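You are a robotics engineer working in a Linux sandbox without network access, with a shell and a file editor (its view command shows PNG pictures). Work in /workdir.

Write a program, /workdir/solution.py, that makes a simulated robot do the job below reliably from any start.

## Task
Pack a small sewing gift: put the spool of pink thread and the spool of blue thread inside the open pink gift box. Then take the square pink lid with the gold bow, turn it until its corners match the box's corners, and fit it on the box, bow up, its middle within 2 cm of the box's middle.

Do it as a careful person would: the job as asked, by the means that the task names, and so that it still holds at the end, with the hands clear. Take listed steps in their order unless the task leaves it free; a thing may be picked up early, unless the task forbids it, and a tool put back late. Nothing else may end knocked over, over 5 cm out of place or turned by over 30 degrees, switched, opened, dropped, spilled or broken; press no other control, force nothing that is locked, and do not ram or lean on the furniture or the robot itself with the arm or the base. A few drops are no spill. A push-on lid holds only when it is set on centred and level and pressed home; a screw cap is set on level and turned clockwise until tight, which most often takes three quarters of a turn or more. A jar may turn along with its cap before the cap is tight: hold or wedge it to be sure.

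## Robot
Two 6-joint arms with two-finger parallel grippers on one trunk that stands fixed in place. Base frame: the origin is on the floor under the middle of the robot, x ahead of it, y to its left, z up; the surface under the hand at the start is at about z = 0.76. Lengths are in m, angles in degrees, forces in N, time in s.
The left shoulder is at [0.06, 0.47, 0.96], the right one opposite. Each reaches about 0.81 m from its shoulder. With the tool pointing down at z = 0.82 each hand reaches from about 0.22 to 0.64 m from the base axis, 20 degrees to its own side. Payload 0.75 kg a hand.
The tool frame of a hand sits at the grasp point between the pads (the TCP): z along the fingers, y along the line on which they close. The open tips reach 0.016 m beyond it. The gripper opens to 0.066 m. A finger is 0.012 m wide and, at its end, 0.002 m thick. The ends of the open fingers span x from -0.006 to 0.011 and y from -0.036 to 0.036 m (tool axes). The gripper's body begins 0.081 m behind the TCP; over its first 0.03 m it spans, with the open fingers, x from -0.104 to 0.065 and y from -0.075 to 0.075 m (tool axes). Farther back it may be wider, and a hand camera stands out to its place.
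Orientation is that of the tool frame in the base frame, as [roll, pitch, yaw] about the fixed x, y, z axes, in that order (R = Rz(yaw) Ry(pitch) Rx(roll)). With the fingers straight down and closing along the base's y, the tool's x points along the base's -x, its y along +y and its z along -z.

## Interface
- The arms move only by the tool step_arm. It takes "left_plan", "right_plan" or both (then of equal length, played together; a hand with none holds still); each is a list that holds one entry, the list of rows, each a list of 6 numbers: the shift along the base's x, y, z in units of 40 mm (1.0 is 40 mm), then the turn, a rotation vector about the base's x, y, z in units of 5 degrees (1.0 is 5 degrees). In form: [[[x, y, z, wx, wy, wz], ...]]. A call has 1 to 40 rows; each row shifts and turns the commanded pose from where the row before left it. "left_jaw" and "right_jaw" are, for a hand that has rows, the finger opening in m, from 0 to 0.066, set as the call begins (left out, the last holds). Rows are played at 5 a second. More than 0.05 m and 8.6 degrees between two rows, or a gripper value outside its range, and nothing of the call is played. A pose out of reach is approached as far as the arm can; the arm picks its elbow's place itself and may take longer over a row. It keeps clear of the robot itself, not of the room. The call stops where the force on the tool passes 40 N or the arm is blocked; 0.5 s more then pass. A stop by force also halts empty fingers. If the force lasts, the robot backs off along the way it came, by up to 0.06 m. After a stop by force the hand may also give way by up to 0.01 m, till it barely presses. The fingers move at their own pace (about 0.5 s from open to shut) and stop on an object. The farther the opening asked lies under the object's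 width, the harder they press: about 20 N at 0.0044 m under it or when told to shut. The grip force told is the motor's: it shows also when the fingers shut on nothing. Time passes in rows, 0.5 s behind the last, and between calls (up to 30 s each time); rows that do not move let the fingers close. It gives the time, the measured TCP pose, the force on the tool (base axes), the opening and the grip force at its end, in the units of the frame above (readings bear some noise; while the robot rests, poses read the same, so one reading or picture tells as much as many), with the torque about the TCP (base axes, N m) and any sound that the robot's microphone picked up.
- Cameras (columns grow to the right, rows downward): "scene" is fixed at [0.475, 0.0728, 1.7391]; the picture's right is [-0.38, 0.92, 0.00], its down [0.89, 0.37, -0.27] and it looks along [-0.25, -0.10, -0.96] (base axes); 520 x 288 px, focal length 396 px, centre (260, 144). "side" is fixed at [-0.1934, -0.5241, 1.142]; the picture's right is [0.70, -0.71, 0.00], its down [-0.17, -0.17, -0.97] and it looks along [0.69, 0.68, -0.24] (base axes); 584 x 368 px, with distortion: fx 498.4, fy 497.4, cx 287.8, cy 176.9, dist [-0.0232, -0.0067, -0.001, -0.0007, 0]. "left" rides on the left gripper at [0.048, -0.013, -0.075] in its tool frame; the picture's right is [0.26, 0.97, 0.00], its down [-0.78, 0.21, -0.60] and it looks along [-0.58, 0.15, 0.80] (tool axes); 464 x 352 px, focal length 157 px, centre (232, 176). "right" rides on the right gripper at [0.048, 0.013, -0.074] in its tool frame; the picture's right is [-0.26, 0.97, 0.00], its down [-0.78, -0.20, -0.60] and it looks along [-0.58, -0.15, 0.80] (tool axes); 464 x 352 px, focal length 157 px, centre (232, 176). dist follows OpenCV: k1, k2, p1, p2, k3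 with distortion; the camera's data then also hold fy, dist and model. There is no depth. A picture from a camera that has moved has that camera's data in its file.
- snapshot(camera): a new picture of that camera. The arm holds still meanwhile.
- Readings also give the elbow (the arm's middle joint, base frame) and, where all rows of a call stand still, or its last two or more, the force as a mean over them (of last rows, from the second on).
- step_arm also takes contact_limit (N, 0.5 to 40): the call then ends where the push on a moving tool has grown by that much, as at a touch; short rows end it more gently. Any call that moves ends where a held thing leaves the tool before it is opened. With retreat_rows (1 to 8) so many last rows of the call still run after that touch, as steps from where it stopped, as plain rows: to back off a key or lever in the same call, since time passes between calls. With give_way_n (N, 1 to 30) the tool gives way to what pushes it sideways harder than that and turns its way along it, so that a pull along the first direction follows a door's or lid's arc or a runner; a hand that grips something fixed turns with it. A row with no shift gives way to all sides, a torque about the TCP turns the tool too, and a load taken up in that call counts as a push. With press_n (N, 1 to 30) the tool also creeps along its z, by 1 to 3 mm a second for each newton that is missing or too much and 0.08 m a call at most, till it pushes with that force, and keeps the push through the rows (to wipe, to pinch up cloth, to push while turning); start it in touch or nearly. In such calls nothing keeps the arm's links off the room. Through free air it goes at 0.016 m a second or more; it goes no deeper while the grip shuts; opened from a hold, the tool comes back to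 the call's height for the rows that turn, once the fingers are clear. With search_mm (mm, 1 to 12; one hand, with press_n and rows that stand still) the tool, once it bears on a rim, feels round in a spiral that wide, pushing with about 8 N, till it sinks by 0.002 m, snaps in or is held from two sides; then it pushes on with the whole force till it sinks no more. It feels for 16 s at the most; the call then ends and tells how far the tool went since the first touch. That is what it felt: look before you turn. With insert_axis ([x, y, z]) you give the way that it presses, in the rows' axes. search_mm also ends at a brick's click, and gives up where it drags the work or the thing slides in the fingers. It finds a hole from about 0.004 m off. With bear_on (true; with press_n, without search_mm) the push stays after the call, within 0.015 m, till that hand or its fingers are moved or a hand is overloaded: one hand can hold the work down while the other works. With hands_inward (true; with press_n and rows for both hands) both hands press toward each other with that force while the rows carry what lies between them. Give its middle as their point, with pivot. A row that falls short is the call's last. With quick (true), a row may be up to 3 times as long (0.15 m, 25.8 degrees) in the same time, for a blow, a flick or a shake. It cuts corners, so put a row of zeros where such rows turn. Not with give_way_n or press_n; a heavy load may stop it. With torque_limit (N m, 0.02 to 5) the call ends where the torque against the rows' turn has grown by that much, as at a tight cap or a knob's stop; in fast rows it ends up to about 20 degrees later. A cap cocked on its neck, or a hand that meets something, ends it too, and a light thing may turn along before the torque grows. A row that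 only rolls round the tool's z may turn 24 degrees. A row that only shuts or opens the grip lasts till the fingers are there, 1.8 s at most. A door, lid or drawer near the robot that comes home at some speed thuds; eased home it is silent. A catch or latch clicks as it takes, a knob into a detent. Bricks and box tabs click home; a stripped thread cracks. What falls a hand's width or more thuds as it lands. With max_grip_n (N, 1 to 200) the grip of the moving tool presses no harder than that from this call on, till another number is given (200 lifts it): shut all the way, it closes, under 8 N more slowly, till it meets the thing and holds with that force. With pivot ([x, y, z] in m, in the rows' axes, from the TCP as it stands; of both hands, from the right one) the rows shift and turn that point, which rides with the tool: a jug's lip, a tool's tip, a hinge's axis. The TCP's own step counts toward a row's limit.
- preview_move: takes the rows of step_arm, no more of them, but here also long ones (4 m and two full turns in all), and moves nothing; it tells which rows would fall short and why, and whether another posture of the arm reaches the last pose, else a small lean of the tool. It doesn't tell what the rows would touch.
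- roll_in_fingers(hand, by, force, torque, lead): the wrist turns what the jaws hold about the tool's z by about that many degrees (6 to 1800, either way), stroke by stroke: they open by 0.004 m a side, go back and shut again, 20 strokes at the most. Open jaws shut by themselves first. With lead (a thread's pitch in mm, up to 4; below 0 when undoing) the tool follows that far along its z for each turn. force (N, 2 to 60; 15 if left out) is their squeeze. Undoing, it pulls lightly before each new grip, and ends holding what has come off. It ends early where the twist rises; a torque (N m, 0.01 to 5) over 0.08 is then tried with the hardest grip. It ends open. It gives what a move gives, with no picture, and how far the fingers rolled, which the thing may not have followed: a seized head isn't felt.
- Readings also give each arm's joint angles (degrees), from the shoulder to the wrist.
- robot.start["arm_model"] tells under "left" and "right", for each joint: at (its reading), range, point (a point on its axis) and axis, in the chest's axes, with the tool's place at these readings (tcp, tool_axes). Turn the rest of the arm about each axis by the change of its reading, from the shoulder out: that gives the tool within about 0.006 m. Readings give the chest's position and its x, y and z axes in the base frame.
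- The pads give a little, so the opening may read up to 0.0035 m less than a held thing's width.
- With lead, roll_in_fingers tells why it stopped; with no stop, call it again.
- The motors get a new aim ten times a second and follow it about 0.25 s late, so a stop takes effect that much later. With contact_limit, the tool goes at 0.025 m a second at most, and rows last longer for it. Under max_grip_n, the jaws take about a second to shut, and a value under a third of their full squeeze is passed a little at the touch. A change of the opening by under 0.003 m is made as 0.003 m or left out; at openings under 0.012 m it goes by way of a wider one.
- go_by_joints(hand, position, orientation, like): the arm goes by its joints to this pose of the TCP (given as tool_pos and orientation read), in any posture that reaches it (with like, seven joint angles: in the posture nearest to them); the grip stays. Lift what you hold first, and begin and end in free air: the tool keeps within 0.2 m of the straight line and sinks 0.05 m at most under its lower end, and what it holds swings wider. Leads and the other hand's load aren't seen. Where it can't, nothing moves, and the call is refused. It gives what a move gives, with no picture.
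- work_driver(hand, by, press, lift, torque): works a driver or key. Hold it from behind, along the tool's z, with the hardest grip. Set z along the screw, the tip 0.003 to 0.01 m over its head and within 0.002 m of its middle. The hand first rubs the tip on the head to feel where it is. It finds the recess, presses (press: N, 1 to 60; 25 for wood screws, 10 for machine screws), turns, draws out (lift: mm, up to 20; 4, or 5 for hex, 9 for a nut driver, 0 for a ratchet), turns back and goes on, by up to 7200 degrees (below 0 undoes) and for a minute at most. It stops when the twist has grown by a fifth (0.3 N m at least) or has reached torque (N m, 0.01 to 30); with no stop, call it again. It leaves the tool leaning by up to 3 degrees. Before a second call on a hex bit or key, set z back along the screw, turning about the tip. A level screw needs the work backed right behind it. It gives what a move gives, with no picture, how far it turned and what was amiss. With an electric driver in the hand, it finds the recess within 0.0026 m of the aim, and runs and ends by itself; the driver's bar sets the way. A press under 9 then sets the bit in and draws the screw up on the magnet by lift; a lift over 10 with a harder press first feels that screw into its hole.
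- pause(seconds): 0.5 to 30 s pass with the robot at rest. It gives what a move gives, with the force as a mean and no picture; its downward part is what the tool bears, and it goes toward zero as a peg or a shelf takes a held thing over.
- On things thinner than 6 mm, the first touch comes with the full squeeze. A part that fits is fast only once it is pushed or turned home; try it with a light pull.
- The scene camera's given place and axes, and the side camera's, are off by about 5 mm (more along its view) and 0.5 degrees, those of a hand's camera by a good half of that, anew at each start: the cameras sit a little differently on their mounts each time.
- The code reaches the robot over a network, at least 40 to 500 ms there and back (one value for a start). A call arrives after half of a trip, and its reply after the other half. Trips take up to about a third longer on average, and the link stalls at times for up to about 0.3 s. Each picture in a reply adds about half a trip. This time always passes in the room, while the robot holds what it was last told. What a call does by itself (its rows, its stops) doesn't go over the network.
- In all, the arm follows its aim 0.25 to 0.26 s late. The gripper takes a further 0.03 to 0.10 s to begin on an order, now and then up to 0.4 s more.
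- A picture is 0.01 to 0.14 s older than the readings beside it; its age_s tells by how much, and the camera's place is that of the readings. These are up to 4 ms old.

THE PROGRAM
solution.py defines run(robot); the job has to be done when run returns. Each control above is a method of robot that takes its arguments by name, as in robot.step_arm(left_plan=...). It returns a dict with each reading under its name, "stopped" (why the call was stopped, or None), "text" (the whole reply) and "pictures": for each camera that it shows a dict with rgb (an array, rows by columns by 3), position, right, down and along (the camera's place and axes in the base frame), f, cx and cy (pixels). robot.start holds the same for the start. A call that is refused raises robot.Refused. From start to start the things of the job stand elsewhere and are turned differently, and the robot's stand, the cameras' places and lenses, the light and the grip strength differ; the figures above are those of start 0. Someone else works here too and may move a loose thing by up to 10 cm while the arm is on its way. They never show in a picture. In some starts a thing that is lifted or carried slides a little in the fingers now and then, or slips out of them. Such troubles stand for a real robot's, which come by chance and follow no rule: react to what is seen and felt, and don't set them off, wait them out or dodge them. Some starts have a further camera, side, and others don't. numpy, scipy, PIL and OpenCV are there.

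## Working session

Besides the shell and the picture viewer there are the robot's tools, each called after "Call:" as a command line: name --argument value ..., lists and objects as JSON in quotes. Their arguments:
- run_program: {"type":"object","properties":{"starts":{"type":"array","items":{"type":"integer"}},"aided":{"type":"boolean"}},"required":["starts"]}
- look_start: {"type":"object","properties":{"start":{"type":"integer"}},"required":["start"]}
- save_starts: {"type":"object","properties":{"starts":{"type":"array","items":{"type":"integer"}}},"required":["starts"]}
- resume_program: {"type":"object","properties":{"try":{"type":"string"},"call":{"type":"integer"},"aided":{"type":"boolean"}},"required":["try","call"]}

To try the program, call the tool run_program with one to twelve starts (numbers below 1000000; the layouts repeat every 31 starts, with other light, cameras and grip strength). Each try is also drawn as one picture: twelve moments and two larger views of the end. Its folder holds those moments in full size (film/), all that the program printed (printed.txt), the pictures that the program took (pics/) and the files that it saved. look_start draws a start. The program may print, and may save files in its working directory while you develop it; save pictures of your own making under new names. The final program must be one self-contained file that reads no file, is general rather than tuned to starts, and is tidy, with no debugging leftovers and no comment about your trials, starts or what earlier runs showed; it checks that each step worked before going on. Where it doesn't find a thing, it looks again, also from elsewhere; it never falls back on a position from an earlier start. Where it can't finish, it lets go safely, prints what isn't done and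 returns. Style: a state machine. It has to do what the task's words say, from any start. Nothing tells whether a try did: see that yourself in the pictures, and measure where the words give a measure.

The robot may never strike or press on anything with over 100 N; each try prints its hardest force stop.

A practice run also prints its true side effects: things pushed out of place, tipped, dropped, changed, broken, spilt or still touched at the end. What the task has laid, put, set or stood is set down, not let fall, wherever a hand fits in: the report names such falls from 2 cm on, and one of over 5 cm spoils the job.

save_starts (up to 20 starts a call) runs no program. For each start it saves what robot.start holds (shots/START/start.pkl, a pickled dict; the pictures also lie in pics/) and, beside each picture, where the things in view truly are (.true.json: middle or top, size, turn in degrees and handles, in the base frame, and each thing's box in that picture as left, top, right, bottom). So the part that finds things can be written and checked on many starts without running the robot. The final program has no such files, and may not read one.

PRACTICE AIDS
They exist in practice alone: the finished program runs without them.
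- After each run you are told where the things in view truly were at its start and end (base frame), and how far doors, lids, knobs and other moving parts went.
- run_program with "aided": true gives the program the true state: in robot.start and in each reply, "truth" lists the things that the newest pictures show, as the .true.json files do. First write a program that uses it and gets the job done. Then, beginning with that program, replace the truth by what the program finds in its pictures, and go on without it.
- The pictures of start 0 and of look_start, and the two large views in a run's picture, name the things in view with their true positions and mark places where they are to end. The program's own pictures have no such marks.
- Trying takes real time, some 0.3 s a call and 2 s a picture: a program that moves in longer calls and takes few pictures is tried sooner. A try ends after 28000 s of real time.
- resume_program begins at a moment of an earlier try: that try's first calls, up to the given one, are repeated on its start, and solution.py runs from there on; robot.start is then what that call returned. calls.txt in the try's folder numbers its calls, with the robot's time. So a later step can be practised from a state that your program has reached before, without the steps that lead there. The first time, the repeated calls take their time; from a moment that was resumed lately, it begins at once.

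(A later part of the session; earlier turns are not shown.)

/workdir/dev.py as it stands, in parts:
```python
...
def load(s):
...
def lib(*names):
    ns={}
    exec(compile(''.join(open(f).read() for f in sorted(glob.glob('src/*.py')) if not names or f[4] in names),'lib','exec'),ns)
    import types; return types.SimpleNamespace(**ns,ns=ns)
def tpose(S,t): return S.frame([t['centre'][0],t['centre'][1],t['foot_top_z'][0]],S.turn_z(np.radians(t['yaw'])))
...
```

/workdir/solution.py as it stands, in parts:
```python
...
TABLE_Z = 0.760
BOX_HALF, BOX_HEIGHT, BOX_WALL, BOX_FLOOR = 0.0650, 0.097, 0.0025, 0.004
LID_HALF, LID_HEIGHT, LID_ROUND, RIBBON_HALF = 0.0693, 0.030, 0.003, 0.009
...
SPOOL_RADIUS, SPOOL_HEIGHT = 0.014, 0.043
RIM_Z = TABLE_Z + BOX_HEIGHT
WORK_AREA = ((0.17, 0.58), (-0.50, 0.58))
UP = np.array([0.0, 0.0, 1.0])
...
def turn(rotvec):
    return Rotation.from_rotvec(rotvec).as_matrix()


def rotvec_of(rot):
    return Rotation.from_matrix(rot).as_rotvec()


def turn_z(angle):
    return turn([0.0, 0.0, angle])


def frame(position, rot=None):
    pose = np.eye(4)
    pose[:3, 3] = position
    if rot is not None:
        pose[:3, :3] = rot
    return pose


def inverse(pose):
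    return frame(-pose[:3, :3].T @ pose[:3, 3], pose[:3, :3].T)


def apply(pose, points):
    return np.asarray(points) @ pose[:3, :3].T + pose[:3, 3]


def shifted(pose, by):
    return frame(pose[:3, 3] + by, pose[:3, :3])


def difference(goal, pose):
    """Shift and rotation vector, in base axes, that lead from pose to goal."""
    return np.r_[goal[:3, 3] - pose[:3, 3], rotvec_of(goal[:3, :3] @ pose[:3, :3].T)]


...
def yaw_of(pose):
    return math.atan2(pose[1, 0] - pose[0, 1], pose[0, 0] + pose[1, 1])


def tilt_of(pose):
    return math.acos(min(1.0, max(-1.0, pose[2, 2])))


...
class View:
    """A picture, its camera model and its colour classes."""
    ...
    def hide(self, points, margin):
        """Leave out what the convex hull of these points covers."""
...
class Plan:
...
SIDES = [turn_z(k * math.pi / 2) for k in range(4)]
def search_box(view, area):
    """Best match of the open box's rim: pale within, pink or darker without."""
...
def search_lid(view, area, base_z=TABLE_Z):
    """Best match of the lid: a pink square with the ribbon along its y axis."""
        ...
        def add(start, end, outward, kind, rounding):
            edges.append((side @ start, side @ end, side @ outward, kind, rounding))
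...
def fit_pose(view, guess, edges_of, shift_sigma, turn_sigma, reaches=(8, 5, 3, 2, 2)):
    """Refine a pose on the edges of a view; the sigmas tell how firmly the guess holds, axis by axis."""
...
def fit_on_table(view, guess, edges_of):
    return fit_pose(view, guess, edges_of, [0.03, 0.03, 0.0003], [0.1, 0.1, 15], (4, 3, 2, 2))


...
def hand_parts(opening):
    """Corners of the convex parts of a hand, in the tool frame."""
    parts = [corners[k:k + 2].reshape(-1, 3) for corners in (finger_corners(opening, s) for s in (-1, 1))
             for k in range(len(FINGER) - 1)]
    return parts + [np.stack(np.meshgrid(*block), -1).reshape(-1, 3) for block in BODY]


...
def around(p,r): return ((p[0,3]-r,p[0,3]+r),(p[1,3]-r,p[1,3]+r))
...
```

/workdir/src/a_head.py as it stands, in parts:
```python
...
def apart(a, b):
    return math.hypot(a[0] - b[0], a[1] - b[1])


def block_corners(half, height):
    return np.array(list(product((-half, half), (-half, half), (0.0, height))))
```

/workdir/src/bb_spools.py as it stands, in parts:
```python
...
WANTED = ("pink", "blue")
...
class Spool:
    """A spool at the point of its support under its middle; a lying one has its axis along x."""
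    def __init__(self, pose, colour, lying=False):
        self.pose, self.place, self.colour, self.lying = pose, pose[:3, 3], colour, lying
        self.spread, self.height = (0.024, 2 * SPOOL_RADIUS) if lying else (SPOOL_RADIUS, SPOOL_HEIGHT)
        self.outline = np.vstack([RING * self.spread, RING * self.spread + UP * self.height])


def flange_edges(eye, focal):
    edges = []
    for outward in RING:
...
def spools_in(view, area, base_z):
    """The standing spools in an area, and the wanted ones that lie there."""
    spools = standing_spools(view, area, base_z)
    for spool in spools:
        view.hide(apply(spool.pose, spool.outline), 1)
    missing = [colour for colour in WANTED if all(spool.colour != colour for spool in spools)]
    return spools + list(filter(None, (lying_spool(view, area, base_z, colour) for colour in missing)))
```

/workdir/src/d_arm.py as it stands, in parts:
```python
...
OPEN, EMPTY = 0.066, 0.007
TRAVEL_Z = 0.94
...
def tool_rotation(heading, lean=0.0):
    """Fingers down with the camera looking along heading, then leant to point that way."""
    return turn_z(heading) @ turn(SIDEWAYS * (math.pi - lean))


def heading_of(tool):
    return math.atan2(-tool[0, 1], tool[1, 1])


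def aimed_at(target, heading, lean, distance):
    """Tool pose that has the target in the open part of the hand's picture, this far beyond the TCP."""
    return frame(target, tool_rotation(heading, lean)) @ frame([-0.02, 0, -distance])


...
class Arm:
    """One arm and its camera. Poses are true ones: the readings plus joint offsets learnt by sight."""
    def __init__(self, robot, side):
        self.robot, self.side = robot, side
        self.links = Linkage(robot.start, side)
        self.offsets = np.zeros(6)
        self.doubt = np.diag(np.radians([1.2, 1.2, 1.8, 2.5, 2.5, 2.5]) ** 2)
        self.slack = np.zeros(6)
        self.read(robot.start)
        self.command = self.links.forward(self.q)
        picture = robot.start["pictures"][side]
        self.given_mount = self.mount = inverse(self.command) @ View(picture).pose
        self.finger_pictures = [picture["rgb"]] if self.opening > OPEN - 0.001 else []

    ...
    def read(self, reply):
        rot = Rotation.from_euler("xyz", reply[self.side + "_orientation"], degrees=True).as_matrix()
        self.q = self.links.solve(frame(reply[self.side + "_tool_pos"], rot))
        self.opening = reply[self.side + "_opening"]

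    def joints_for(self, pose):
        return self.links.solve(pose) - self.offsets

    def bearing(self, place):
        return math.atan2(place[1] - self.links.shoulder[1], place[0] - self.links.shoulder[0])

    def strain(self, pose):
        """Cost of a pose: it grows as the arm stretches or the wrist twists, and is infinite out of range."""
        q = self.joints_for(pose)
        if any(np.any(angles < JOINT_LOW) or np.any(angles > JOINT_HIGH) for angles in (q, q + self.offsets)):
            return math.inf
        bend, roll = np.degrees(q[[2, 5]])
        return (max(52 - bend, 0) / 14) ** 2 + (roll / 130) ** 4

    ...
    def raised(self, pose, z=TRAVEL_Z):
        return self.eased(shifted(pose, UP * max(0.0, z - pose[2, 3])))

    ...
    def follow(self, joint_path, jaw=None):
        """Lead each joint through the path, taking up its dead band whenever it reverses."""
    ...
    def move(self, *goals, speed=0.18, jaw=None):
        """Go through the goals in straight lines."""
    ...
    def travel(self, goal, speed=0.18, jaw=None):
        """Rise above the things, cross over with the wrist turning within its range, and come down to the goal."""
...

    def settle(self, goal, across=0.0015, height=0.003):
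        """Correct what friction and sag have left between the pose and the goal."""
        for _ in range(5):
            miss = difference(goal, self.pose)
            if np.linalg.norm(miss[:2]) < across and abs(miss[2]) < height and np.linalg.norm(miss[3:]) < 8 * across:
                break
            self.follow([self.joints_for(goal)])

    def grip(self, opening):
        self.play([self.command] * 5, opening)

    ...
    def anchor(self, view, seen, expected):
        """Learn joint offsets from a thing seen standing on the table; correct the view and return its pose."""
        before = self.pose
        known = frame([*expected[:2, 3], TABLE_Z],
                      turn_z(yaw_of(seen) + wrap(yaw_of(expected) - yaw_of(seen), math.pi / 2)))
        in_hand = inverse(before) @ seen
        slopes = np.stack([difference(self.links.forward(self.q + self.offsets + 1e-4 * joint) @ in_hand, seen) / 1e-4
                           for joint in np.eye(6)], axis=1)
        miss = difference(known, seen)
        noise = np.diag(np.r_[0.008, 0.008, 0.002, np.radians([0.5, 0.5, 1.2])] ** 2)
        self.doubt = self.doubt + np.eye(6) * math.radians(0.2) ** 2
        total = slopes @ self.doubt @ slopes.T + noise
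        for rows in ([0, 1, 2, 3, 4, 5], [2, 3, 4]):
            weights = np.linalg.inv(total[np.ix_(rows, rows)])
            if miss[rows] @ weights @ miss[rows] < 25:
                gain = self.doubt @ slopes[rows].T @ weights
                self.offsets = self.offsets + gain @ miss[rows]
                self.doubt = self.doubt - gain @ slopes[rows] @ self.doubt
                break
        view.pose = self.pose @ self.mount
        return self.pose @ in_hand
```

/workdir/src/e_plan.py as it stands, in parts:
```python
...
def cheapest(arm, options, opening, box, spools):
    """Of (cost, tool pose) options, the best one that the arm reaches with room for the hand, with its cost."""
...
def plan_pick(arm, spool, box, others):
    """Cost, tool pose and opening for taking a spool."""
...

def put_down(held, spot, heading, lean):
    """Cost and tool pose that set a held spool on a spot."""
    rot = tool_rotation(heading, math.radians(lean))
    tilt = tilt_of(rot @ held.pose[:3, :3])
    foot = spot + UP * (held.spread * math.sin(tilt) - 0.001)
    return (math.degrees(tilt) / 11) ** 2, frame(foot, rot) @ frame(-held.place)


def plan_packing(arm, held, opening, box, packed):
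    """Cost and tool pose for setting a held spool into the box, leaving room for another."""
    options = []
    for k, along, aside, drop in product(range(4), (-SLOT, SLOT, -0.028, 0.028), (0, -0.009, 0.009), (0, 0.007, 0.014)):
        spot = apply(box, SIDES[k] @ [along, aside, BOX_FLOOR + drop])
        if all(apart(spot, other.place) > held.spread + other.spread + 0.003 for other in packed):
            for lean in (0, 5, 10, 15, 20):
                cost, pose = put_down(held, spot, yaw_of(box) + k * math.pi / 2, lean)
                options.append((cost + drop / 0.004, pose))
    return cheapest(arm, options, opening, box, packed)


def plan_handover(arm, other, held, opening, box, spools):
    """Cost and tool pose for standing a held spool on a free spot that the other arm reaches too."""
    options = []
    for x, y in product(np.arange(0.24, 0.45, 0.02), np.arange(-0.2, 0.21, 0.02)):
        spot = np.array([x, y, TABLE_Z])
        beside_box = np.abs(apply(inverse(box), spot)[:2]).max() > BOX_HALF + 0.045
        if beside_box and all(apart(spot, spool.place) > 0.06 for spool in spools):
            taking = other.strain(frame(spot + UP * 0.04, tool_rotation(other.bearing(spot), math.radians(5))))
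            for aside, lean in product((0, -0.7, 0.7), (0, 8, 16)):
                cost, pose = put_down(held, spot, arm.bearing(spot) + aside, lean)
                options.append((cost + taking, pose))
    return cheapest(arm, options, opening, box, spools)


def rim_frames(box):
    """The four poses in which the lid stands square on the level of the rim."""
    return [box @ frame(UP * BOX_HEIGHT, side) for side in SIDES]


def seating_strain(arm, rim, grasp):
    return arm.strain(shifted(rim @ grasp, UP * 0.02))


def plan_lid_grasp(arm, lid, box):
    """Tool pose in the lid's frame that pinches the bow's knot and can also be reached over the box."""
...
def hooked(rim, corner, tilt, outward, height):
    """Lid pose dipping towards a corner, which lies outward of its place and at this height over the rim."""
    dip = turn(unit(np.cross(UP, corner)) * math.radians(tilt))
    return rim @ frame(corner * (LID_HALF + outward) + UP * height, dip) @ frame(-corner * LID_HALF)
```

```bash
cd /workdir && cat > src/f_job.py <<'E'


# ---------------------------------------------------------------- the job

PARKS = ((0.26, 0.52, 1.05), (0.12, 0.70, 1.10))
LOOKOUTS = [np.array([x, y, TABLE_Z]) for x, y in
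            ((0.35, -0.2), (0.42, 0.0), (0.27, -0.05), (0.3, -0.38), (0.48, -0.25), (0.35, 0.2), (0.35, 0.42))]
BOX_CORNERS, LID_CORNERS = block_corners(BOX_HALF, BOX_HEIGHT), block_corners(LID_HALF, LID_HEIGHT)
HANDOVER_COST = 2.0
# The lid's way onto the box, as (tilt, outward, height) of its low corner: it hooks over that corner of the box,
# is drawn in against both walls, and only then comes level.
HOVER, DIPPED = (10, 0.007, 0.010), (10, 0.007, -0.009)
HOOKING = ((10, -0.003, -0.010), (5, -0.005, -0.014), (1, -0.006, -0.016))
HOME = (0, -0.006, -0.030)


def on_table(pose):
    return frame([*pose[:2, 3], TABLE_Z], turn_z(yaw_of(pose)))


def best_fit(view, guesses, edges_of):
    fits = [fit_pose(view, guess, edges_of, 0.03, (8, 8, 10), (14, 10, 6, 4, 3, 2, 2)) for guess in guesses]
    return max(fits, key=lambda fit: fit.count * fit.support)


class Job:
    """The state machine: each state is a method that returns the next one."""

    def __init__(self, robot):
        self.robot = robot
        self.left, self.right = Arm(robot, "left"), Arm(robot, "right")
        self.arm = self.right
        self.overview = self.box = self.lid = self.spool = None
        self.held_spool = self.held_lid = None
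        self.quarter = self.corner = None
        self.packed, self.loose, self.set_in = [], [], set()
        self.closed = False

    def run(self):
        visits, state = Counter(), self.survey
        while state:
            visits[state] += 1
            if visits[state] > (24 if state == self.inspect_box else 10):
                state = None if state == self.give_up else self.give_up
                continue
            try:
                state = state()
            except (Stopped, self.robot.Refused) as reason:
                print("A move was cut short:", reason)
                state = self.give_up if state == self.give_up else self.recover
        for colour in self.missing():
            print(f"Not done: the {colour} spool is not in the box.")
        print("Done: both spools are in the box and the lid is on." if self.closed else "Not done: the lid is not on.")

    # ------------------------------------------------------------ moving and looking

    def other(self, arm):
        return self.left if arm is self.right else self.right

    def park(self, arm, place=PARKS[0]):
        place = np.multiply(place, [1, 1 if arm is self.left else -1, 1])
        if apart(place, arm.pose[:3, 3]) > 0.05:
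            arm.travel(frame(place, tool_rotation(arm.bearing(place))), speed=0.28)

    def use(self, arm):
        """Give the middle of the table to this arm."""
        self.park(self.other(arm))
        self.arm = arm
        return arm

    def look_from_above(self, place=PARKS[0]):
        for arm in (self.other(self.arm), self.arm):
            self.park(arm, place)
        self.overview = View(self.robot.snapshot(camera="scene")["pictures"]["scene"])

    def look(self, arm):
        view = arm.look()
        if self.held_spool and arm is self.arm:
            view.hide(apply(arm.pose @ self.held_spool.pose, self.held_spool.outline), 6)
        return view

    def look_at(self, arm, target, lean, distance, aside=0.0):
        """A picture of a place, taken from the arm's side of it or turned aside from there."""
        poses = (arm.raised(aimed_at(target, arm.bearing(target) + aside * share, math.radians(lean + more), distance))
                 for share in (1, 0.5, 0) for more in (0, -10, -20, 10))
        pose = next((pose for pose in poses if arm.strain(pose) < math.inf), None)
        if pose is not None:
            arm.travel(pose, jaw=None if self.held_spool else OPEN)
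        return self.look(arm)

    def sight_box(self, arm, view, expected):
        """The box's pose in a hand's picture, or None; the sight also calibrates the arm."""
        fit = best_fit(view, (expected, search_box(view, around(expected[:3, 3], 0.13))[1]), box_edges)
        return arm.anchor(view, fit.pose, expected) if fit.support > 0.62 and fit.count > 45 else None

    def look_at_box(self, arm, aside=0.0):
        """Update the box's place from a hand's picture and return that, or None if the box is not seen."""
        view = self.look_at(arm, self.box[:3, 3] + UP * 0.05, 12, 0.17, aside)
        box = self.sight_box(arm, view, self.box)
        if box is None:
            return None
        self.box = on_table(box)
        return view

    def sight_spools(self, view, area):
        view.hide(apply(self.box, BOX_CORNERS), 2)
        return spools_in(view, area, TABLE_Z)

    def missing(self):
        return [colour for colour in WANTED if all(spool.colour != colour for spool in self.packed)]

    # ------------------------------------------------------------ states: the box

    def survey(self):
        """Find the box from above, or else with the hands' cameras."""
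        for place in PARKS:
            self.look_from_above(place)
            score, guess = search_box(self.overview, WORK_AREA)
            if score > 0.55:
                self.box = fit_on_table(self.overview, guess, box_edges).pose
                return self.inspect_box
        for target in LOOKOUTS:
            arm = self.arm if self.held_spool else self.use(self.left if target[1] > 0.1 else self.right)
            view = self.look_at(arm, target, 10, 0.26)
            box = self.sight_box(arm, view, search_box(view, WORK_AREA)[1])
            if box is not None:
                self.box = on_table(box)
                return self.inspect_box
        return self.survey

    def inspect_box(self):
        """Measure where the box is and see which spools are in it."""
        arm, sights = self.use(self.arm), []
        for aside in (0.0, 1.0, -1.0):
            before = self.box[:3, 3]
            view = self.look_at_box(arm, aside)
            if view is None:
                continue
            if apart(self.box[:3, 3], before) > 0.025:
                return self.inspect_box
            sights.append(spools_in(view, around(self.box[:3, 3], BOX_HALF), TABLE_Z + BOX_FLOOR))
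            self.packed = max(sights, key=lambda spools: sum(spool.colour in WANTED for spool in spools))
            if all(spool.colour for spool in self.packed) and not self.set_in & set(self.missing()):
                break
        if not sights:
            return self.survey
        if self.held_spool:
            return self.pack_spool
        return self.find_spool if self.missing() else self.find_lid

    # ------------------------------------------------------------ states: the spools

    def find_spool(self):
        """Look at the spools from the side until the thread of a missing one shows."""
        colour = self.missing()[0]
        self.set_in.discard(colour)
        seen = self.loose + self.sight_spools(self.overview, WORK_AREA)
        targets = [(spool.place, 0.0) for wanted in (colour, None) for spool in seen if spool.colour == wanted]
        for target, aside in targets + [(target, aside) for aside in (0.0, 1.0) for target in LOOKOUTS]:
            arm = self.use(self.left if target[1] > 0.1 else self.right)
            self.loose = self.sight_spools(self.look_at(arm, target, 20, 0.19, aside), around(target, 0.2))
            self.spool = next((spool for spool in self.loose if spool.colour == colour), None)
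            if self.spool:
                return self.approach_spool
        return self.survey

    def pick_plan(self, arm):
        return plan_pick(arm, self.spool, self.box, [spool for spool in self.loose if spool is not self.spool])

    def packing_costs(self, arm, held):
        """Costs of packing a held spool with this arm, and of leaving that to the other one."""
        upright = Spool(inverse(frame(UP * 0.037, tool_rotation(0))), held.colour)
        return (plan_packing(arm, held, self.box, self.packed)[0],
                plan_packing(self.other(arm), upright, self.box, self.packed)[0] + HANDOVER_COST)

    def fetching_cost(self, arm):
        cost, grasp, _ = self.pick_plan(arm)
        return cost if grasp is None else cost + min(self.packing_costs(arm, self.spool.seen_from(grasp)))

    def refind_spool(self, view):
        """Update the spools from a close picture; false if the wanted one is no longer to be seen."""
        old = self.spool
        near = self.sight_spools(view, around(old.place, 0.14))
        same = [spool for spool in near if spool.colour == old.colour
                or (spool.colour is None and apart(spool.place, old.place) < 0.012)]
        self.loose = near + [spool for spool in self.loose
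                             if spool is not old and all(apart(spool.place, new.place) > 0.025 for new in near)]
        if same:
            self.spool = min(same, key=lambda spool: apart(spool.place, old.place))
            self.spool.colour = old.colour
        return bool(same)

    def approach_spool(self):
        """Bring the arm that suits best over the spool."""
        arm = self.use(min((self.right, self.left), key=self.fetching_cost))
        if not arm.calibrated and self.look_at_box(arm) is None:
            return self.survey
        return self.take_spool if self.refind_spool(self.look_at(arm, self.spool.place, 12, 0.17)) else self.survey

    def take_spool(self):
        """Look once more from just above the spool, then grip and lift it."""
        arm, planned = self.arm, self.spool
        _, grasp, opening = self.pick_plan(arm)
        if grasp is None:
            return self.survey
        arm.travel(shifted(grasp, UP * 0.045), jaw=opening)
        if not self.refind_spool(self.look(arm)):
            return self.survey
        if apart(self.spool.place, planned.place) > 0.008 or self.spool.lying != planned.lying:
            return self.take_spool
        grasp = shifted(grasp, self.spool.place - planned.place)
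        arm.arrive(shifted(grasp, UP * 0.03), 0.08, 0.002, 0.006)
        arm.arrive(grasp, 0.05, 0.002, 0.004)
        arm.grip(0.0)
        self.held_spool = self.spool.seen_from(arm.pose)
        self.held_spool.place[1] = 0.0
        self.loose.remove(self.spool)
        arm.move(shifted(arm.pose, UP * 0.03), speed=0.08)
        return self.inspect_box if arm.opening > EMPTY else self.recover

    def set_down(self, goal):
        """Lower the held spool until it stands, let go and rise."""
        arm = self.arm
        arm.arrive(shifted(goal, UP * 0.045), 0.1, 0.003, 0.01)
        arm.arrive(shifted(goal, UP * 0.010), 0.06, 0.003, 0.005)
        arm.arrive(goal, 0.03, 0.005, 0.002)
        self.held_spool = None
        arm.grip(min(arm.opening + 0.014, OPEN))
        arm.move(shifted(arm.pose, UP * 0.04), arm.raised(arm.pose), speed=0.09)

    def pack_spool(self):
        """Set the held spool into the box, if this arm reaches in well enough."""
        arm = self.arm
        if arm.opening < EMPTY:
            return self.recover
        own, handed = self.packing_costs(arm, self.held_spool)
        if handed < own:
            return self.hand_over
        _, goal = plan_packing(arm, self.held_spool, self.box, self.packed)
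        if goal is None:
            return self.give_up
        arm.travel(arm.raised(goal))
        if fit_pose(self.look(arm), self.box, box_edges, 0.002, 0.5, (5, 3, 2)).support < 0.45:
            return self.inspect_box
        self.set_in.add(self.held_spool.colour)
        self.set_down(goal)
        return self.inspect_box

    def hand_over(self):
        """Stand the held spool where the other arm can take it."""
        arm, held = self.arm, self.held_spool
        _, goal = plan_handover(arm, self.other(arm), held, self.box, self.loose)
        if goal is None:
            return self.give_up
        known = len(self.loose)
        near = self.sight_spools(self.look_at(arm, apply(goal, held.place), 12, 0.17), around(goal[:3, 3], 0.1))
        self.loose += [spool for spool in near if all(apart(spool.place, old.place) > 0.02 for old in self.loose)]
        if len(self.loose) > known:
            return self.hand_over
        arm.travel(arm.raised(goal))
        self.set_down(goal)
        self.spool = Spool(on_table(goal @ held.pose), held.colour, held.lying)
        self.loose.append(self.spool)
        return self.approach_spool

    # ------------------------------------------------------------ states: the lid

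    def sight_lid(self, view, expected):
        """The lid's pose in the left hand's picture, be it flat or aslant on something; or None."""
        flat = [search_lid(view, around(expected[:3, 3], 0.14), z)[1] for z in (TABLE_Z, TABLE_Z + 0.04, RIM_Z - 0.02)]
        for tilts in ([], [0.35], [0.7]):
            aslant = [pose @ frame([0, 0, 0], turn(side[:, 0] * tilt)) for pose, side, tilt in product(flat, SIDES, tilts)]
            fit = best_fit(view, aslant or [expected] + flat, lid_edges)
            if fit.support > 0.6 and fit.count > 50:
                return self.left.anchor(view, fit.pose, expected)
        return None

    def find_lid(self):
        """Find the lid from above, then measure it with the left hand's camera."""
        self.look_from_above()
        arm = self.use(self.left)
        matches = sorted((search_lid(self.overview, WORK_AREA, z) for z in (TABLE_Z, RIM_Z - 0.02)), key=lambda m: -m[0])
        guesses = [fit_on_table(self.overview, pose, lid_edges).pose for score, pose in matches if score > 0.3]
        for guess in guesses + [frame(target) for target in reversed(LOOKOUTS)]:
            self.lid = self.sight_lid(self.look_at(arm, guess[:3, 3] + UP * LID_HEIGHT, 8, 0.16), guess)
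            if self.lid is not None:
                return self.take_lid
        return self.find_lid

    def take_lid(self):
        """Pinch the knot of the bow, lift the lid and see how it hangs."""
        arm = self.left
        grasp = plan_lid_grasp(arm, self.lid, self.box)
        if grasp is None:
            return self.give_up
        arm.travel(self.lid @ shifted(grasp, UP * 0.045), jaw=OPEN)
        planned, self.lid = self.lid, self.sight_lid(arm.look(), self.lid)
        if self.lid is None:
            return self.find_lid
        self.lid = self.lid @ frame([0, 0, 0], turn_z(math.pi * (self.lid[:3, 0] @ planned[:3, 0] < 0)))
        if apart(self.lid[:3, 3], planned[:3, 3]) > 0.012 or self.lid[:3, 0] @ planned[:3, 0] < 0.99:
            return self.take_lid
        arm.grip(0.042)
        arm.arrive(self.lid @ shifted(grasp, UP * 0.008), 0.06, 0.0015, 0.004)
        arm.arrive(self.lid @ grasp, 0.04, 0.0015, 0.002)
        arm.grip(0.0)
        self.held_lid = inverse(arm.pose) @ self.lid
        arm.move(shifted(arm.pose, self.lid[:3, 2] * 0.04), speed=0.06)
        arm.move(arm.raised(arm.pose, TRAVEL_Z + 0.01), speed=0.12)
        return self.watch_box if self.lid_in_hand() else self.recover

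    def lid_in_hand(self):
        """Measure how the lid hangs in the fingers; false if it is gone."""
        if self.left.opening < EMPTY:
            return False
        fit = best_fit(self.left.look(), [self.left.pose @ self.held_lid], lid_edges)
        if fit.support > 0.5:
            self.held_lid = inverse(self.left.pose) @ fit.pose
        return True

    def watching_view(self, lid):
        """The right hand's picture without the left hand, and without the lid if its pose is given."""
        view = self.right.look()
        for part in hand_parts(self.left.opening):
            view.hide(apply(self.left.pose, part), 4)
        if lid is not None:
            view.hide(apply(lid, LID_CORNERS), 4)
        return view

    def watch_box(self):
        """Post the right hand beside the box, so that its camera sees box and lid together."""
        for heading, lean in product((90, 70, 105), (50, 40)):
            pose = aimed_at(self.box[:3, 3] + UP * 0.085, math.radians(heading), math.radians(lean), 0.22)
            if self.right.strain(pose) == math.inf:
                continue
            self.right.travel(pose, jaw=OPEN)
            box = self.sight_box(self.right, self.watching_view(self.left.pose @ self.held_lid), self.box)
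            if box is not None:
                moved, self.box = apart(box[:3, 3], self.box[:3, 3]), box
                return self.watch_box if moved > 0.025 else self.bring_lid
        self.look_from_above()
        score, guess = search_box(self.overview, WORK_AREA)
        if score > 0.55:
            self.box = fit_on_table(self.overview, guess, box_edges).pose
        return self.watch_box

    def watch_lid(self, guess):
        """The lid's pose beside the box in the right hand's picture, or None; also follows small moves of the box."""
        view = self.watching_view(None)
        lid = fit_pose(view, guess, lid_edges, 0.01, 4, (10, 6, 4, 3, 2, 2))
        view.hide(apply(lid.pose, LID_CORNERS), 4)
        box = fit_pose(view, self.box, box_edges, (0.01, 0.01, 0.0003), (0.1, 0.1, 4), (8, 5, 3, 2, 2))
        if lid.support < 0.35 or box.support < 0.55:
            return None
        self.box = box.pose
        return lid.pose

    def follow_lid(self):
        """Tie the held lid's pose to what the right hand sees; false if it is not seen."""
        lid = self.watch_lid(self.left.pose @ self.held_lid)
        if lid is not None:
            self.held_lid = inverse(self.left.pose) @ lid
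        return lid is not None

    def tool_for(self, stage):
        return hooked(rim_frames(self.box)[self.quarter], self.corner, *stage) @ inverse(self.held_lid)

    def lid_depths(self, lid):
        """How far each corner of the lid's skirt is below the rim."""
        return BOX_HEIGHT - apply(inverse(self.box) @ lid, LID_CORNERS[::2])[:, 2]

    def bring_lid(self):
        """Turn the lid to match the box and hold it just over the rim, one corner low."""
        arm, rims = self.left, rim_frames(self.box)
        self.quarter = min(range(4), key=lambda k: seating_strain(arm, rims[k], inverse(self.held_lid)))
        homeward = apply(inverse(rims[self.quarter]), arm.links.shoulder)
        self.corner = np.array([math.copysign(1, homeward[0]), math.copysign(1, homeward[1]), 0])
        above = shifted(self.tool_for(HOVER), UP * 0.012)
        if arm.strain(above) == math.inf:
            return self.return_lid
        arm.travel(above, speed=0.12)
        if not self.lid_in_hand():
            return self.recover
        for _ in range(5):
            if not self.follow_lid():
                return self.watch_box
            miss = difference(self.tool_for(HOVER) @ self.held_lid, arm.pose @ self.held_lid)
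            if np.linalg.norm(miss[:2]) < 0.0025 and abs(miss[2]) < 0.007 and np.linalg.norm(miss[3:]) < 0.025:
                return self.seat_lid
            arm.arrive(self.tool_for(HOVER), 0.05, 0.0015, 0.005)
        return self.bring_lid

    def seat_lid(self):
        """Hook the lid over the box, level it and press it home; lift it again if it catches on the rim."""
        arm = self.left
        arm.arrive(self.tool_for(DIPPED), 0.03, 0.003, 0.003)
        arm.move(*map(self.tool_for, HOOKING), speed=0.02)
        if self.follow_lid() and self.lid_depths(arm.pose @ self.held_lid).min() > 0.004:
            arm.move(shifted(self.tool_for((0, 0, HOME[2])), 0), speed=0.02)
            if self.follow_lid() and self.lid_depths(arm.pose @ self.held_lid).min() > 0.018:
                self.lid, self.held_lid = arm.pose @ self.held_lid, None
                arm.grip(0.04)
                arm.move(shifted(arm.pose, UP * 0.03), arm.raised(arm.pose), speed=0.08)
                return self.check_lid
        arm.move(shifted(arm.pose, UP * 0.05), speed=0.05)
        return self.watch_box if self.lid_in_hand() else self.recover

    def check_lid(self):
        """With the hand away, see that the lid sits low, level and in the middle."""
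        self.park(self.left)
        lid = self.watch_lid(self.lid)
        self.closed = (lid is not None and self.lid_depths(lid).min() > 0.018
                       and apart(lid[:3, 3], self.box[:3, 3]) < 0.01)
        return self.finish if self.closed else self.find_lid

    def put_lid_back(self):
        arm = self.left
        goal = self.lid @ inverse(self.held_lid)
        arm.travel(shifted(goal, UP * 0.02), speed=0.12)
        arm.arrive(goal, 0.04, 0.005, 0.003)
        self.held_lid = None
        arm.grip(0.04)

    def return_lid(self):
        """Lay the lid back where it was taken, to grip it anew."""
        self.put_lid_back()
        return self.find_lid

    # ------------------------------------------------------------ states: trouble and end

    def recover(self):
        """Rise clear, feel whether the hand still holds its thing, and look at the table anew."""
        arm = self.arm
        arm.move(arm.raised(arm.pose), speed=0.08)
        if arm.opening < EMPTY:
            self.held_spool = self.held_lid = None
        if self.held_lid is not None:
            return self.watch_box
        if self.held_spool is None:
            arm.grip(OPEN)
        return self.survey if self.missing() else self.find_lid

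    def give_up(self):
        """Set down what is held, and stop."""
        if self.held_lid is not None:
            self.put_lid_back()
        if self.held_spool:
            _, goal = plan_handover(self.arm, self.arm, self.held_spool, self.box, self.loose)
            self.arm.travel(self.arm.raised(goal))
            self.set_down(goal)
        return self.finish

    def finish(self):
        """Take both hands clear."""
        for arm in (self.other(self.arm), self.arm):
            self.park(arm)


def run(robot):
    Job(robot).run()
E
python3 - <<'E'
s=open('/workdir/src/d_arm.py').read()
a=s.index("    def settle("); b=s.index("    def grip(")
s=s[:a]+'''    def arrive(self, goal, speed, across, height):
        """Go to the goal, then correct what friction and sag have left until it is met this closely."""
        self.move(goal, speed=speed)
        for _ in range(4):
            miss = difference(goal, self.pose)
            if np.linalg.norm(miss[:2]) < across and abs(miss[2]) < height and np.linalg.norm(miss[3:]) < 8 * across:
                break
            self.follow([self.joints_for(goal)])

'''+s[b:]
s=s.replace("        self.slack = np.zeros(6)\n        self.read","        self.slack = np.zeros(6)\n        self.calibrated = False\n        self.read")
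s=s.replace("                self.doubt = self.doubt - gain @ slopes[rows] @ self.doubt\n","                self.doubt = self.doubt - gain @ slopes[rows] @ self.doubt\n                self.calibrated = True\n")
open('/workdir/src/d_arm.py','w').write(s)
s=open('/workdir/src/bb_spools.py').read()
s=s.replace('''UP * self.height])
''','''UP * self.height])

    def seen_from(self, tool):
        return Spool(inverse(tool) @ self.pose, self.colour, self.lying)
''',1)
open('/workdir/src/bb_spools.py','w').write(s)
s=open('/workdir/src/e_plan.py').read()
s=s.replace("def plan_packing(arm, held, opening, box, packed)","def plan_packing(arm, held, box, packed)").replace("def plan_handover(arm, other, held, opening, box, spools)","def plan_handover(arm, other, held, box, spools)")
s=s.replace("    return cheapest(arm, options, opening, box, packed)","    return cheapest(arm, options, release_opening(held), box, packed)").replace("    return cheapest(arm, options, opening, box, spools)","    return cheapest(arm, options, release_opening(held), box, spools)")
s=s.replace('''def put_down(''','''def release_opening(held):
    by_the_ends = held.lying and abs(held.pose[1, 0]) > 0.7
    return (SPOOL_HEIGHT if by_the_ends else 2 * SPOOL_RADIUS) + 0.012


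def put_down(''')
open('/workdir/src/e_plan.py','w').write(s)
s=open('/workdir/src/f_job.py').read()
s=s.replace('''        self.held_spool = None
        arm.grip(min(arm.opening + 0.014, OPEN))
''','''        opening, self.held_spool = release_opening(self.held_spool), None
        arm.grip(opening)
''')
s=s.replace("arm.move(shifted(self.tool_for((0, 0, HOME[2])), 0), speed=0.02)","arm.move(self.tool_for(HOME), speed=0.02)").replace("HOME = (0, -0.006, -0.030)","HOME = (0, 0.0, -0.030)")
open('/workdir/src/f_job.py','w').write(s)
E
cat > tail.py <<'E'


# ---- dev instrumentation (never in the final file)
import pickle, sys, traceback
_LOG=[]; _out=None; _T={}
def _P(*a): print(*a,file=_out,flush=True)
def _p(p): return f'({p[0,3]*1000:.1f} {p[1,3]*1000:.1f} {p[2,3]*1000:.1f} y{math.degrees(yaw_of(p)):.1f} t{math.degrees(tilt_of(p)):.1f})'
def _t(p): return f'({p[0,3]*1000:.1f} {p[1,3]*1000:.1f} {p[2,3]*1000:.1f} h{math.degrees(heading_of(p)):.0f} l{180-math.degrees(tilt_of(p)):.1f})'
def _truth(rep):
    return ' '.join(f"{t['name'].split()[-1]}{[round(c*1000) for c in t['centre']]}y{t['yaw']:.0f}t{t['tilt']}" for t in rep.get('truth',[]) if t['name'] in('box lid','gift box','thread spool') and 'centre' in t)
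class _Robot:
    def __init__(s,r): s.r=r; s.start=r.start; s.Refused=r.Refused; s.n=0; s.t=0
    def step_arm(s,**k):
        rep=s.r.step_arm(**k); s.n+=1; s.last=rep; s.t=rep['time_s']
        snd=[l for l in rep['text'].split('\n') if 'sound' in l.lower() or 'heard' in l.lower()]
        if rep['stopped'] or snd: _P('   !!',s.n,rep['stopped'],snd,_truth(rep))
        return rep
    def snapshot(s,**k):
        rep=s.r.snapshot(**k); s.n+=1; _P(f'  pic {s.n} {k["camera"]}',_truth(rep)); return rep
def _wrap(owner,name,after=None,before=None):
    f=getattr(owner,name) if owner else globals()[name]
    def g(*a,**k):
        if before: before(*a,**k)
        r=f(*a,**k)
        if after: after(r,*a,**k)
        return r
    g.__name__=name
    if owner: setattr(owner,name,g)
    else: globals()[name]=g
_run=run
def run(robot):
    global _out
    _out=open('notes.txt','w'); np.set_printoptions(precision=1,suppress=True,linewidth=200); R=_Robot(robot); job=Job(R); seq=[]
    for n in 'survey inspect_box find_spool approach_spool take_spool pack_spool hand_over find_lid take_lid watch_box bring_lid seat_lid check_lid return_lid recover give_up finish'.split():
        if hasattr(Job,n): _wrap(Job,n,before=lambda s,n=n:(seq.append(n),_P(f'== {n} {s.arm.side} call {R.n} t{R.t}')))
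    def looked(v,a): _LOG.append(dict(n=R.n,state=seq[-1],side=a.side,rgb=v.rgb.astype('u1'),focal=v.focal,centre=v.centre,view=v,tool=a.pose,opening=a.opening,fits=[],spools=[]))
    _wrap(Arm,'look',looked)
    def fitted(f,v,g,ed,*a,**k):
        if _LOG and _LOG[-1]['view'] is v and ed in(box_edges,lid_edges):
            _LOG[-1]['fits'].append((ed.__name__,inverse(v.pose)@f.pose,f.support,f.count,inverse(v.pose)@g)); _P(f'    fit {ed.__name__[:3]} {f.support:.2f} n{f.count} {_p(f.pose)}')
    _wrap(None,'fit_pose',fitted)
    def sp(r,v,area,z):
        _P('    spools',[f"{s.colour}{'L' if s.lying else ''}{(s.place[:2]*1000).round(1)}" for s in r])
        if _LOG and _LOG[-1]['view'] is v: _LOG[-1]['spools']=[(inverse(v.pose)@s.pose,s.colour,s.lying) for s in r]; _LOG[-1]['area']=(area,z)
    _wrap(None,'spools_in',sp)
    _wrap(Arm,'anchor',lambda r,a,*x:_P('    anchor',_p(r),'off',np.degrees(a.offsets),'mount',(a.mount-a.given_mount)[:3,3]*1000))
    _wrap(Arm,'arrive',lambda r,a,g,*x:_P('  arrive',R.n,_t(g),'miss',difference(a.pose,g)*[1e3,1e3,1e3,57,57,57],'bend',round(math.degrees(a.q[2])),'F',R.last[a.side+'_force'],a.opening))
    _wrap(Arm,'grip',lambda r,a,o:_P('  grip',R.n,o,a.opening,_t(a.pose),_truth(R.last)))
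    def wl(r,j,g):
        if r is not None and j.quarter is not None:
            rel=inverse(rim_frames(j.box)[j.quarter])@r; _P('    rel',rel[:3,3]*1000,np.degrees(rotvec_of(rel[:3,:3])),'depths',j.lid_depths(r)*1000,'vs guess',difference(r,g)*[1e3,1e3,1e3,57,57,57],'corner',j.corner[:2],'F',R.last['left_force'])
    _wrap(Job,'watch_lid',wl)
    try: job.run()
    except Exception: _P(traceback.format_exc()); print(traceback.format_exc()[-400:])
    print(' '.join(s[0]+s.split('_')[-1][0] if '_' in s else s[:3] for s in seq),f't{R.t}')
    for l in _LOG: v=l.pop('view'); l['pose']=v.pose; l['free']=np.packbits(v.free>.5)
    pickle.dump(_LOG,open('log.pkl','wb'))
E
cat > mk.sh <<'E'
#!/bin/sh
cd /workdir; cat src/*.py $1 > solution.py; python3 -m pyflakes solution.py 2>/dev/null; python3 -c "import solution"; rm -rf __pycache__
E
chmod +x mk.sh; ./mk.sh tail.py
cat > t5.py <<'E'
from dev import *
import time,math
S=lib()
class R: pass
for s in range(31):
    d,T=load(s); r=R(); r.start=d; j=S.Job(r); j.box=tpose(S,T['box']); j.box[2,3]=.76; out=f'{s:2d}'; t0=time.time()
    j.loose=[S.Spool(S.frame([*t['centre'][:2],.76]),None) for t in T['spools']]
    for sp in j.loose[:2]:
        j.spool=sp; arm=min((j.right,j.left),key=j.fetching_cost); c,g,o=j.pick_plan(arm); h=sp.seen_from(g); own,hand=j.packing_costs(arm,h)
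        out+=f' | {arm.side[0]} pick {c:.1f} l{180-np.degrees(S.tilt_of(g)):.0f} own {own:.1f} hand {hand:.1f}'
        if hand<own:
            c,g=S.plan_handover(arm,j.other(arm),h,j.box,j.loose); out+=f' spot {c:.1f} {g[:2,3].round(2)}'; arm=j.other(arm); h=S.Spool(S.inverse(S.frame(S.UP*.037,S.tool_rotation(0))),None)
        c,g=S.plan_packing(arm,h,j.box,j.packed); p=S.apply(g,h.place); out+=f' l{180-np.degrees(S.tilt_of(g)):.0f} z{(p[2]-.764)*1000:.0f} b{np.degrees(arm.joints_for(g)[2]):.0f}'; j.packed.append(S.Spool(S.frame([*p[:2],.764]),None))
    lid=tpose(S,T['lid']); g=S.plan_lid_grasp(j.left,lid,j.box); out+=f' | lid l{180-np.degrees(S.tilt_of(g)):.0f} st {min(S.seating_strain(j.left,r,g) for r in S.rim_frames(j.box)):.1f}'
    p=S.aimed_at(j.box[:3,3]+S.UP*.085,math.pi/2,math.radians(50),.22); out+=f' obs {j.right.strain(p):.1f}'
    print(out,f'{time.time()-t0:.0f}s')
E
python3 t5.py
```

```text
 0 | r pick 0.0 l0 own 4.3 hand 2.3 spot 0.0 [0.24 0.  ] l5 z0 b49 | r pick 0.0 l0 own 7.9 hand 2.6 spot 0.0 [0.26 0.  ] l0 z-1 b58 | lid l10 st 0.0 obs 0.2 2s
 1 | r pick 0.0 l0 own inf hand 2.0 spot 0.0 [ 0.26 -0.02] l0 z-1 b71 | r pick 0.0 l0 own inf hand 2.6 spot 0.0 [ 0.24 -0.06] l0 z-1 b83 | lid l0 st 0.0 obs 0.1 2s
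 2 | l pick 2.5 l8 own 0.1 hand 3.9 l10 z-1 b76 | l pick 0.8 l8 own 0.5 hand 6.5 l0 z1 b78 | lid l0 st 0.0 obs 0.2 2s
 3 | r pick 0.0 l0 own 0.9 hand 4.7 l0 z-1 b40 | r pick 0.0 l0 own 2.5 hand 7.7 l10 z1 b36 | lid l25 st 0.0 obs 0.3 1s
 4 | r pick 0.0 l0 own 1.9 hand 2.6 l0 z-1 b33 | r pick 0.0 l0 own 3.9 hand 3.0 spot 0.0 [0.24 0.  ] l5 z0 b41 | lid l15 st 0.0 obs 0.2 1s
 5 | r pick 0.1 l0 own 3.3 hand 2.1 spot 0.0 [ 0.28 -0.04] l0 z-1 b60 | r pick 0.0 l0 own inf hand 2.6 spot 0.0 [ 0.28 -0.04] l0 z-1 b72 | lid l0 st 0.0 obs 0.2 2s
 6 | r pick 0.0 l0 own 1.1 hand 2.2 l0 z-1 b38 | r pick 0.0 l0 own 2.9 hand 2.3 spot 0.0 [ 0.24 -0.06] l0 z-1 b55 | lid l5 st 0.0 obs 0.2 1s
 7 | r pick 0.0 l0 own 3.6 hand 2.0 spot 0.0 [ 0.24 -0.06] l0 z-1 b59 | r pick 0.0 l0 own 7.1 hand 2.6 spot 0.0 [ 0.26 -0.04] l0 z-1 b71 | lid l0 st 0.0 obs 0.2 1s
 8 | r pick 0.0 l0 own 0.1 hand 3.2 l0 z-1 b80 | r pick 0.0 l0 own 0.2 hand 3.2 l5 z0 b74 | lid l20 st 0.1 obs 0.3 1s
 9 | r pick 1.1 l8 own 0.7 hand 2.0 l5 z-0 b49 | r pick 0.0 l0 own 2.4 hand 2.5 l10 z1 b37 | lid l0 st 0.0 obs 0.2 1s
10 | r pick 0.0 l0 own 0.1 hand 2.3 l0 z-1 b78 | r pick 0.0 l0 own 0.2 hand 2.6 l5 z0 b73 | lid l10 st 0.0 obs 0.3 1s
11 | r pick 0.0 l0 own 2.7 hand 2.4 spot 0.0 [ 0.26 -0.02] l0 z-1 b47 | r pick 0.0 l0 own 2.7 hand 2.4 spot 0.0 [ 0.26 -0.02] l0 z-1 b46 | lid l10 st 0.0 obs 0.2 1s
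12 | l pick 0.9 l8 own 0.0 hand 5.2 l10 z-1 b89 | r pick 0.0 l0 own 5.0 hand 2.6 spot 0.0 [ 0.24 -0.06] l0 z-1 b93 | lid l0 st 0.0 obs 0.1 2s
13 | r pick 0.0 l0 own 0.1 hand 2.6 l0 z-1 b79 | r pick 0.0 l0 own 0.2 hand 2.6 l5 z0 b73 | lid l15 st 0.0 obs 0.3 1s
14 | r pick 0.0 l0 own 5.0 hand 2.0 spot 0.0 [ 0.26 -0.02] l0 z-1 b74 | r pick 0.0 l0 own inf hand 2.6 spot 0.0 [ 0.24 -0.04] l0 z-1 b85 | lid l0 st 0.0 obs 0.2 2s
15 | r pick 0.0 l0 own 0.2 hand 3.6 l0 z-1 b48 | r pick 0.0 l0 own 1.0 hand 6.1 l5 z0 b40 | lid l20 st 0.1 obs 0.3 1s
16 | r pick 0.0 l0 own 0.1 hand 11.4 l0 z-1 b62 | r pick 0.0 l0 own 0.2 hand inf l5 z0 b54 | lid l30 st 0.1 obs 0.3 1s
17 | r pick 0.0 l0 own 5.1 hand 2.1 spot 0.0 [ 0.28 -0.02] l0 z-1 b90 | r pick 0.0 l0 own 8.8 hand 2.6 spot 0.0 [ 0.28 -0.02] l0 z-1 b99 | lid l0 st 0.0 obs 0.1 1s
18 | r pick 1.1 l8 own 6.2 hand 2.2 spot 0.0 [ 0.28 -0.02] l0 z-1 b48 | r pick 0.0 l0 own inf hand 2.6 spot 0.0 [0.26 0.02] l0 z-1 b58 | lid l5 st 0.1 obs 0.2 2s
19 | r pick 0.0 l0 own 3.1 hand 2.3 spot 0.0 [0.26 0.  ] l5 z0 b50 | r pick 0.0 l0 own 6.0 hand 2.6 spot 0.0 [ 0.24 -0.06] l0 z-1 b57 | lid l10 st 0.0 obs 0.2 1s
20 | r pick 0.0 l0 own 0.9 hand 3.3 l0 z-1 b40 | r pick 0.0 l0 own 2.5 hand 5.5 l10 z1 b36 | lid l20 st 0.0 obs 0.3 1s
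21 | r pick 0.0 l0 own inf hand 2.0 spot 0.0 [0.28 0.  ] l0 z-1 b74 | r pick 0.0 l0 own inf hand 2.6 spot 0.0 [0.28 0.  ] l0 z-1 b86 | lid l0 st 0.0 obs 0.1 2s
22 | r pick 0.0 l0 own 4.3 hand 2.1 spot 0.0 [ 0.24 -0.04] l0 z-1 b53 | l pick 0.0 l0 own 0.2 hand 7.4 l0 z-1 b59 | lid l5 st 0.0 obs 0.2 1s
23 | r pick 0.0 l0 own 2.1 hand 2.0 spot 0.0 [ 0.24 -0.06] l0 z-1 b80 | r pick 0.0 l0 own 4.3 hand 2.6 spot 0.0 [ 0.24 -0.06] l0 z-1 b91 | lid l0 st 0.0 obs 0.1 1s
24 | r pick 0.0 l0 own 5.2 hand 2.0 spot 0.2 [ 0.32 -0.04] l0 z-1 b81 | l pick 0.0 l0 own 0.1 hand inf l0 z-1 b92 | lid l0 st 0.0 obs 0.1 1s
25 | r pick 0.0 l0 own 1.8 hand 2.1 l0 z-1 b34 | r pick 0.0 l0 own 4.0 hand 2.6 spot 0.0 [ 0.24 -0.04] l0 z-1 b76 | lid l0 st 0.0 obs 0.2 1s
26 | r pick 0.0 l0 own 0.1 hand 2.1 l0 z-1 b63 | r pick 0.0 l0 own 0.2 hand 2.6 l5 z0 b55 | lid l0 st 0.0 obs 0.2 1s
27 | l pick 0.2 l0 own 0.1 hand 13.6 l0 z-1 b88 | l pick 0.0 l0 own 0.2 hand inf l5 z0 b83 | lid l0 st 0.0 obs 0.1 2s
28 | r pick 0.0 l0 own 0.1 hand 3.4 l0 z-1 b62 | r pick 0.0 l0 own 0.2 hand 5.7 l5 z0 b57 | lid l20 st 0.0 obs 0.3 1s
29 | r pick 0.0 l0 own 0.1 hand 2.2 l0 z-1 b56 | r pick 0.0 l0 own 0.3 hand 2.6 l5 z0 b47 | lid l5 st 0.1 obs 0.3 1s
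30 | r pick 0.0 l0 own 2.8 hand 2.1 spot 0.0 [ 0.24 -0.06] l0 z-1 b54 | r pick 0.0 l0 own 5.4 hand 2.6 spot 0.0 [ 0.24 -0.06] l0 z-1 b67 | lid l0 st 0.0 obs 0.2 2s
```

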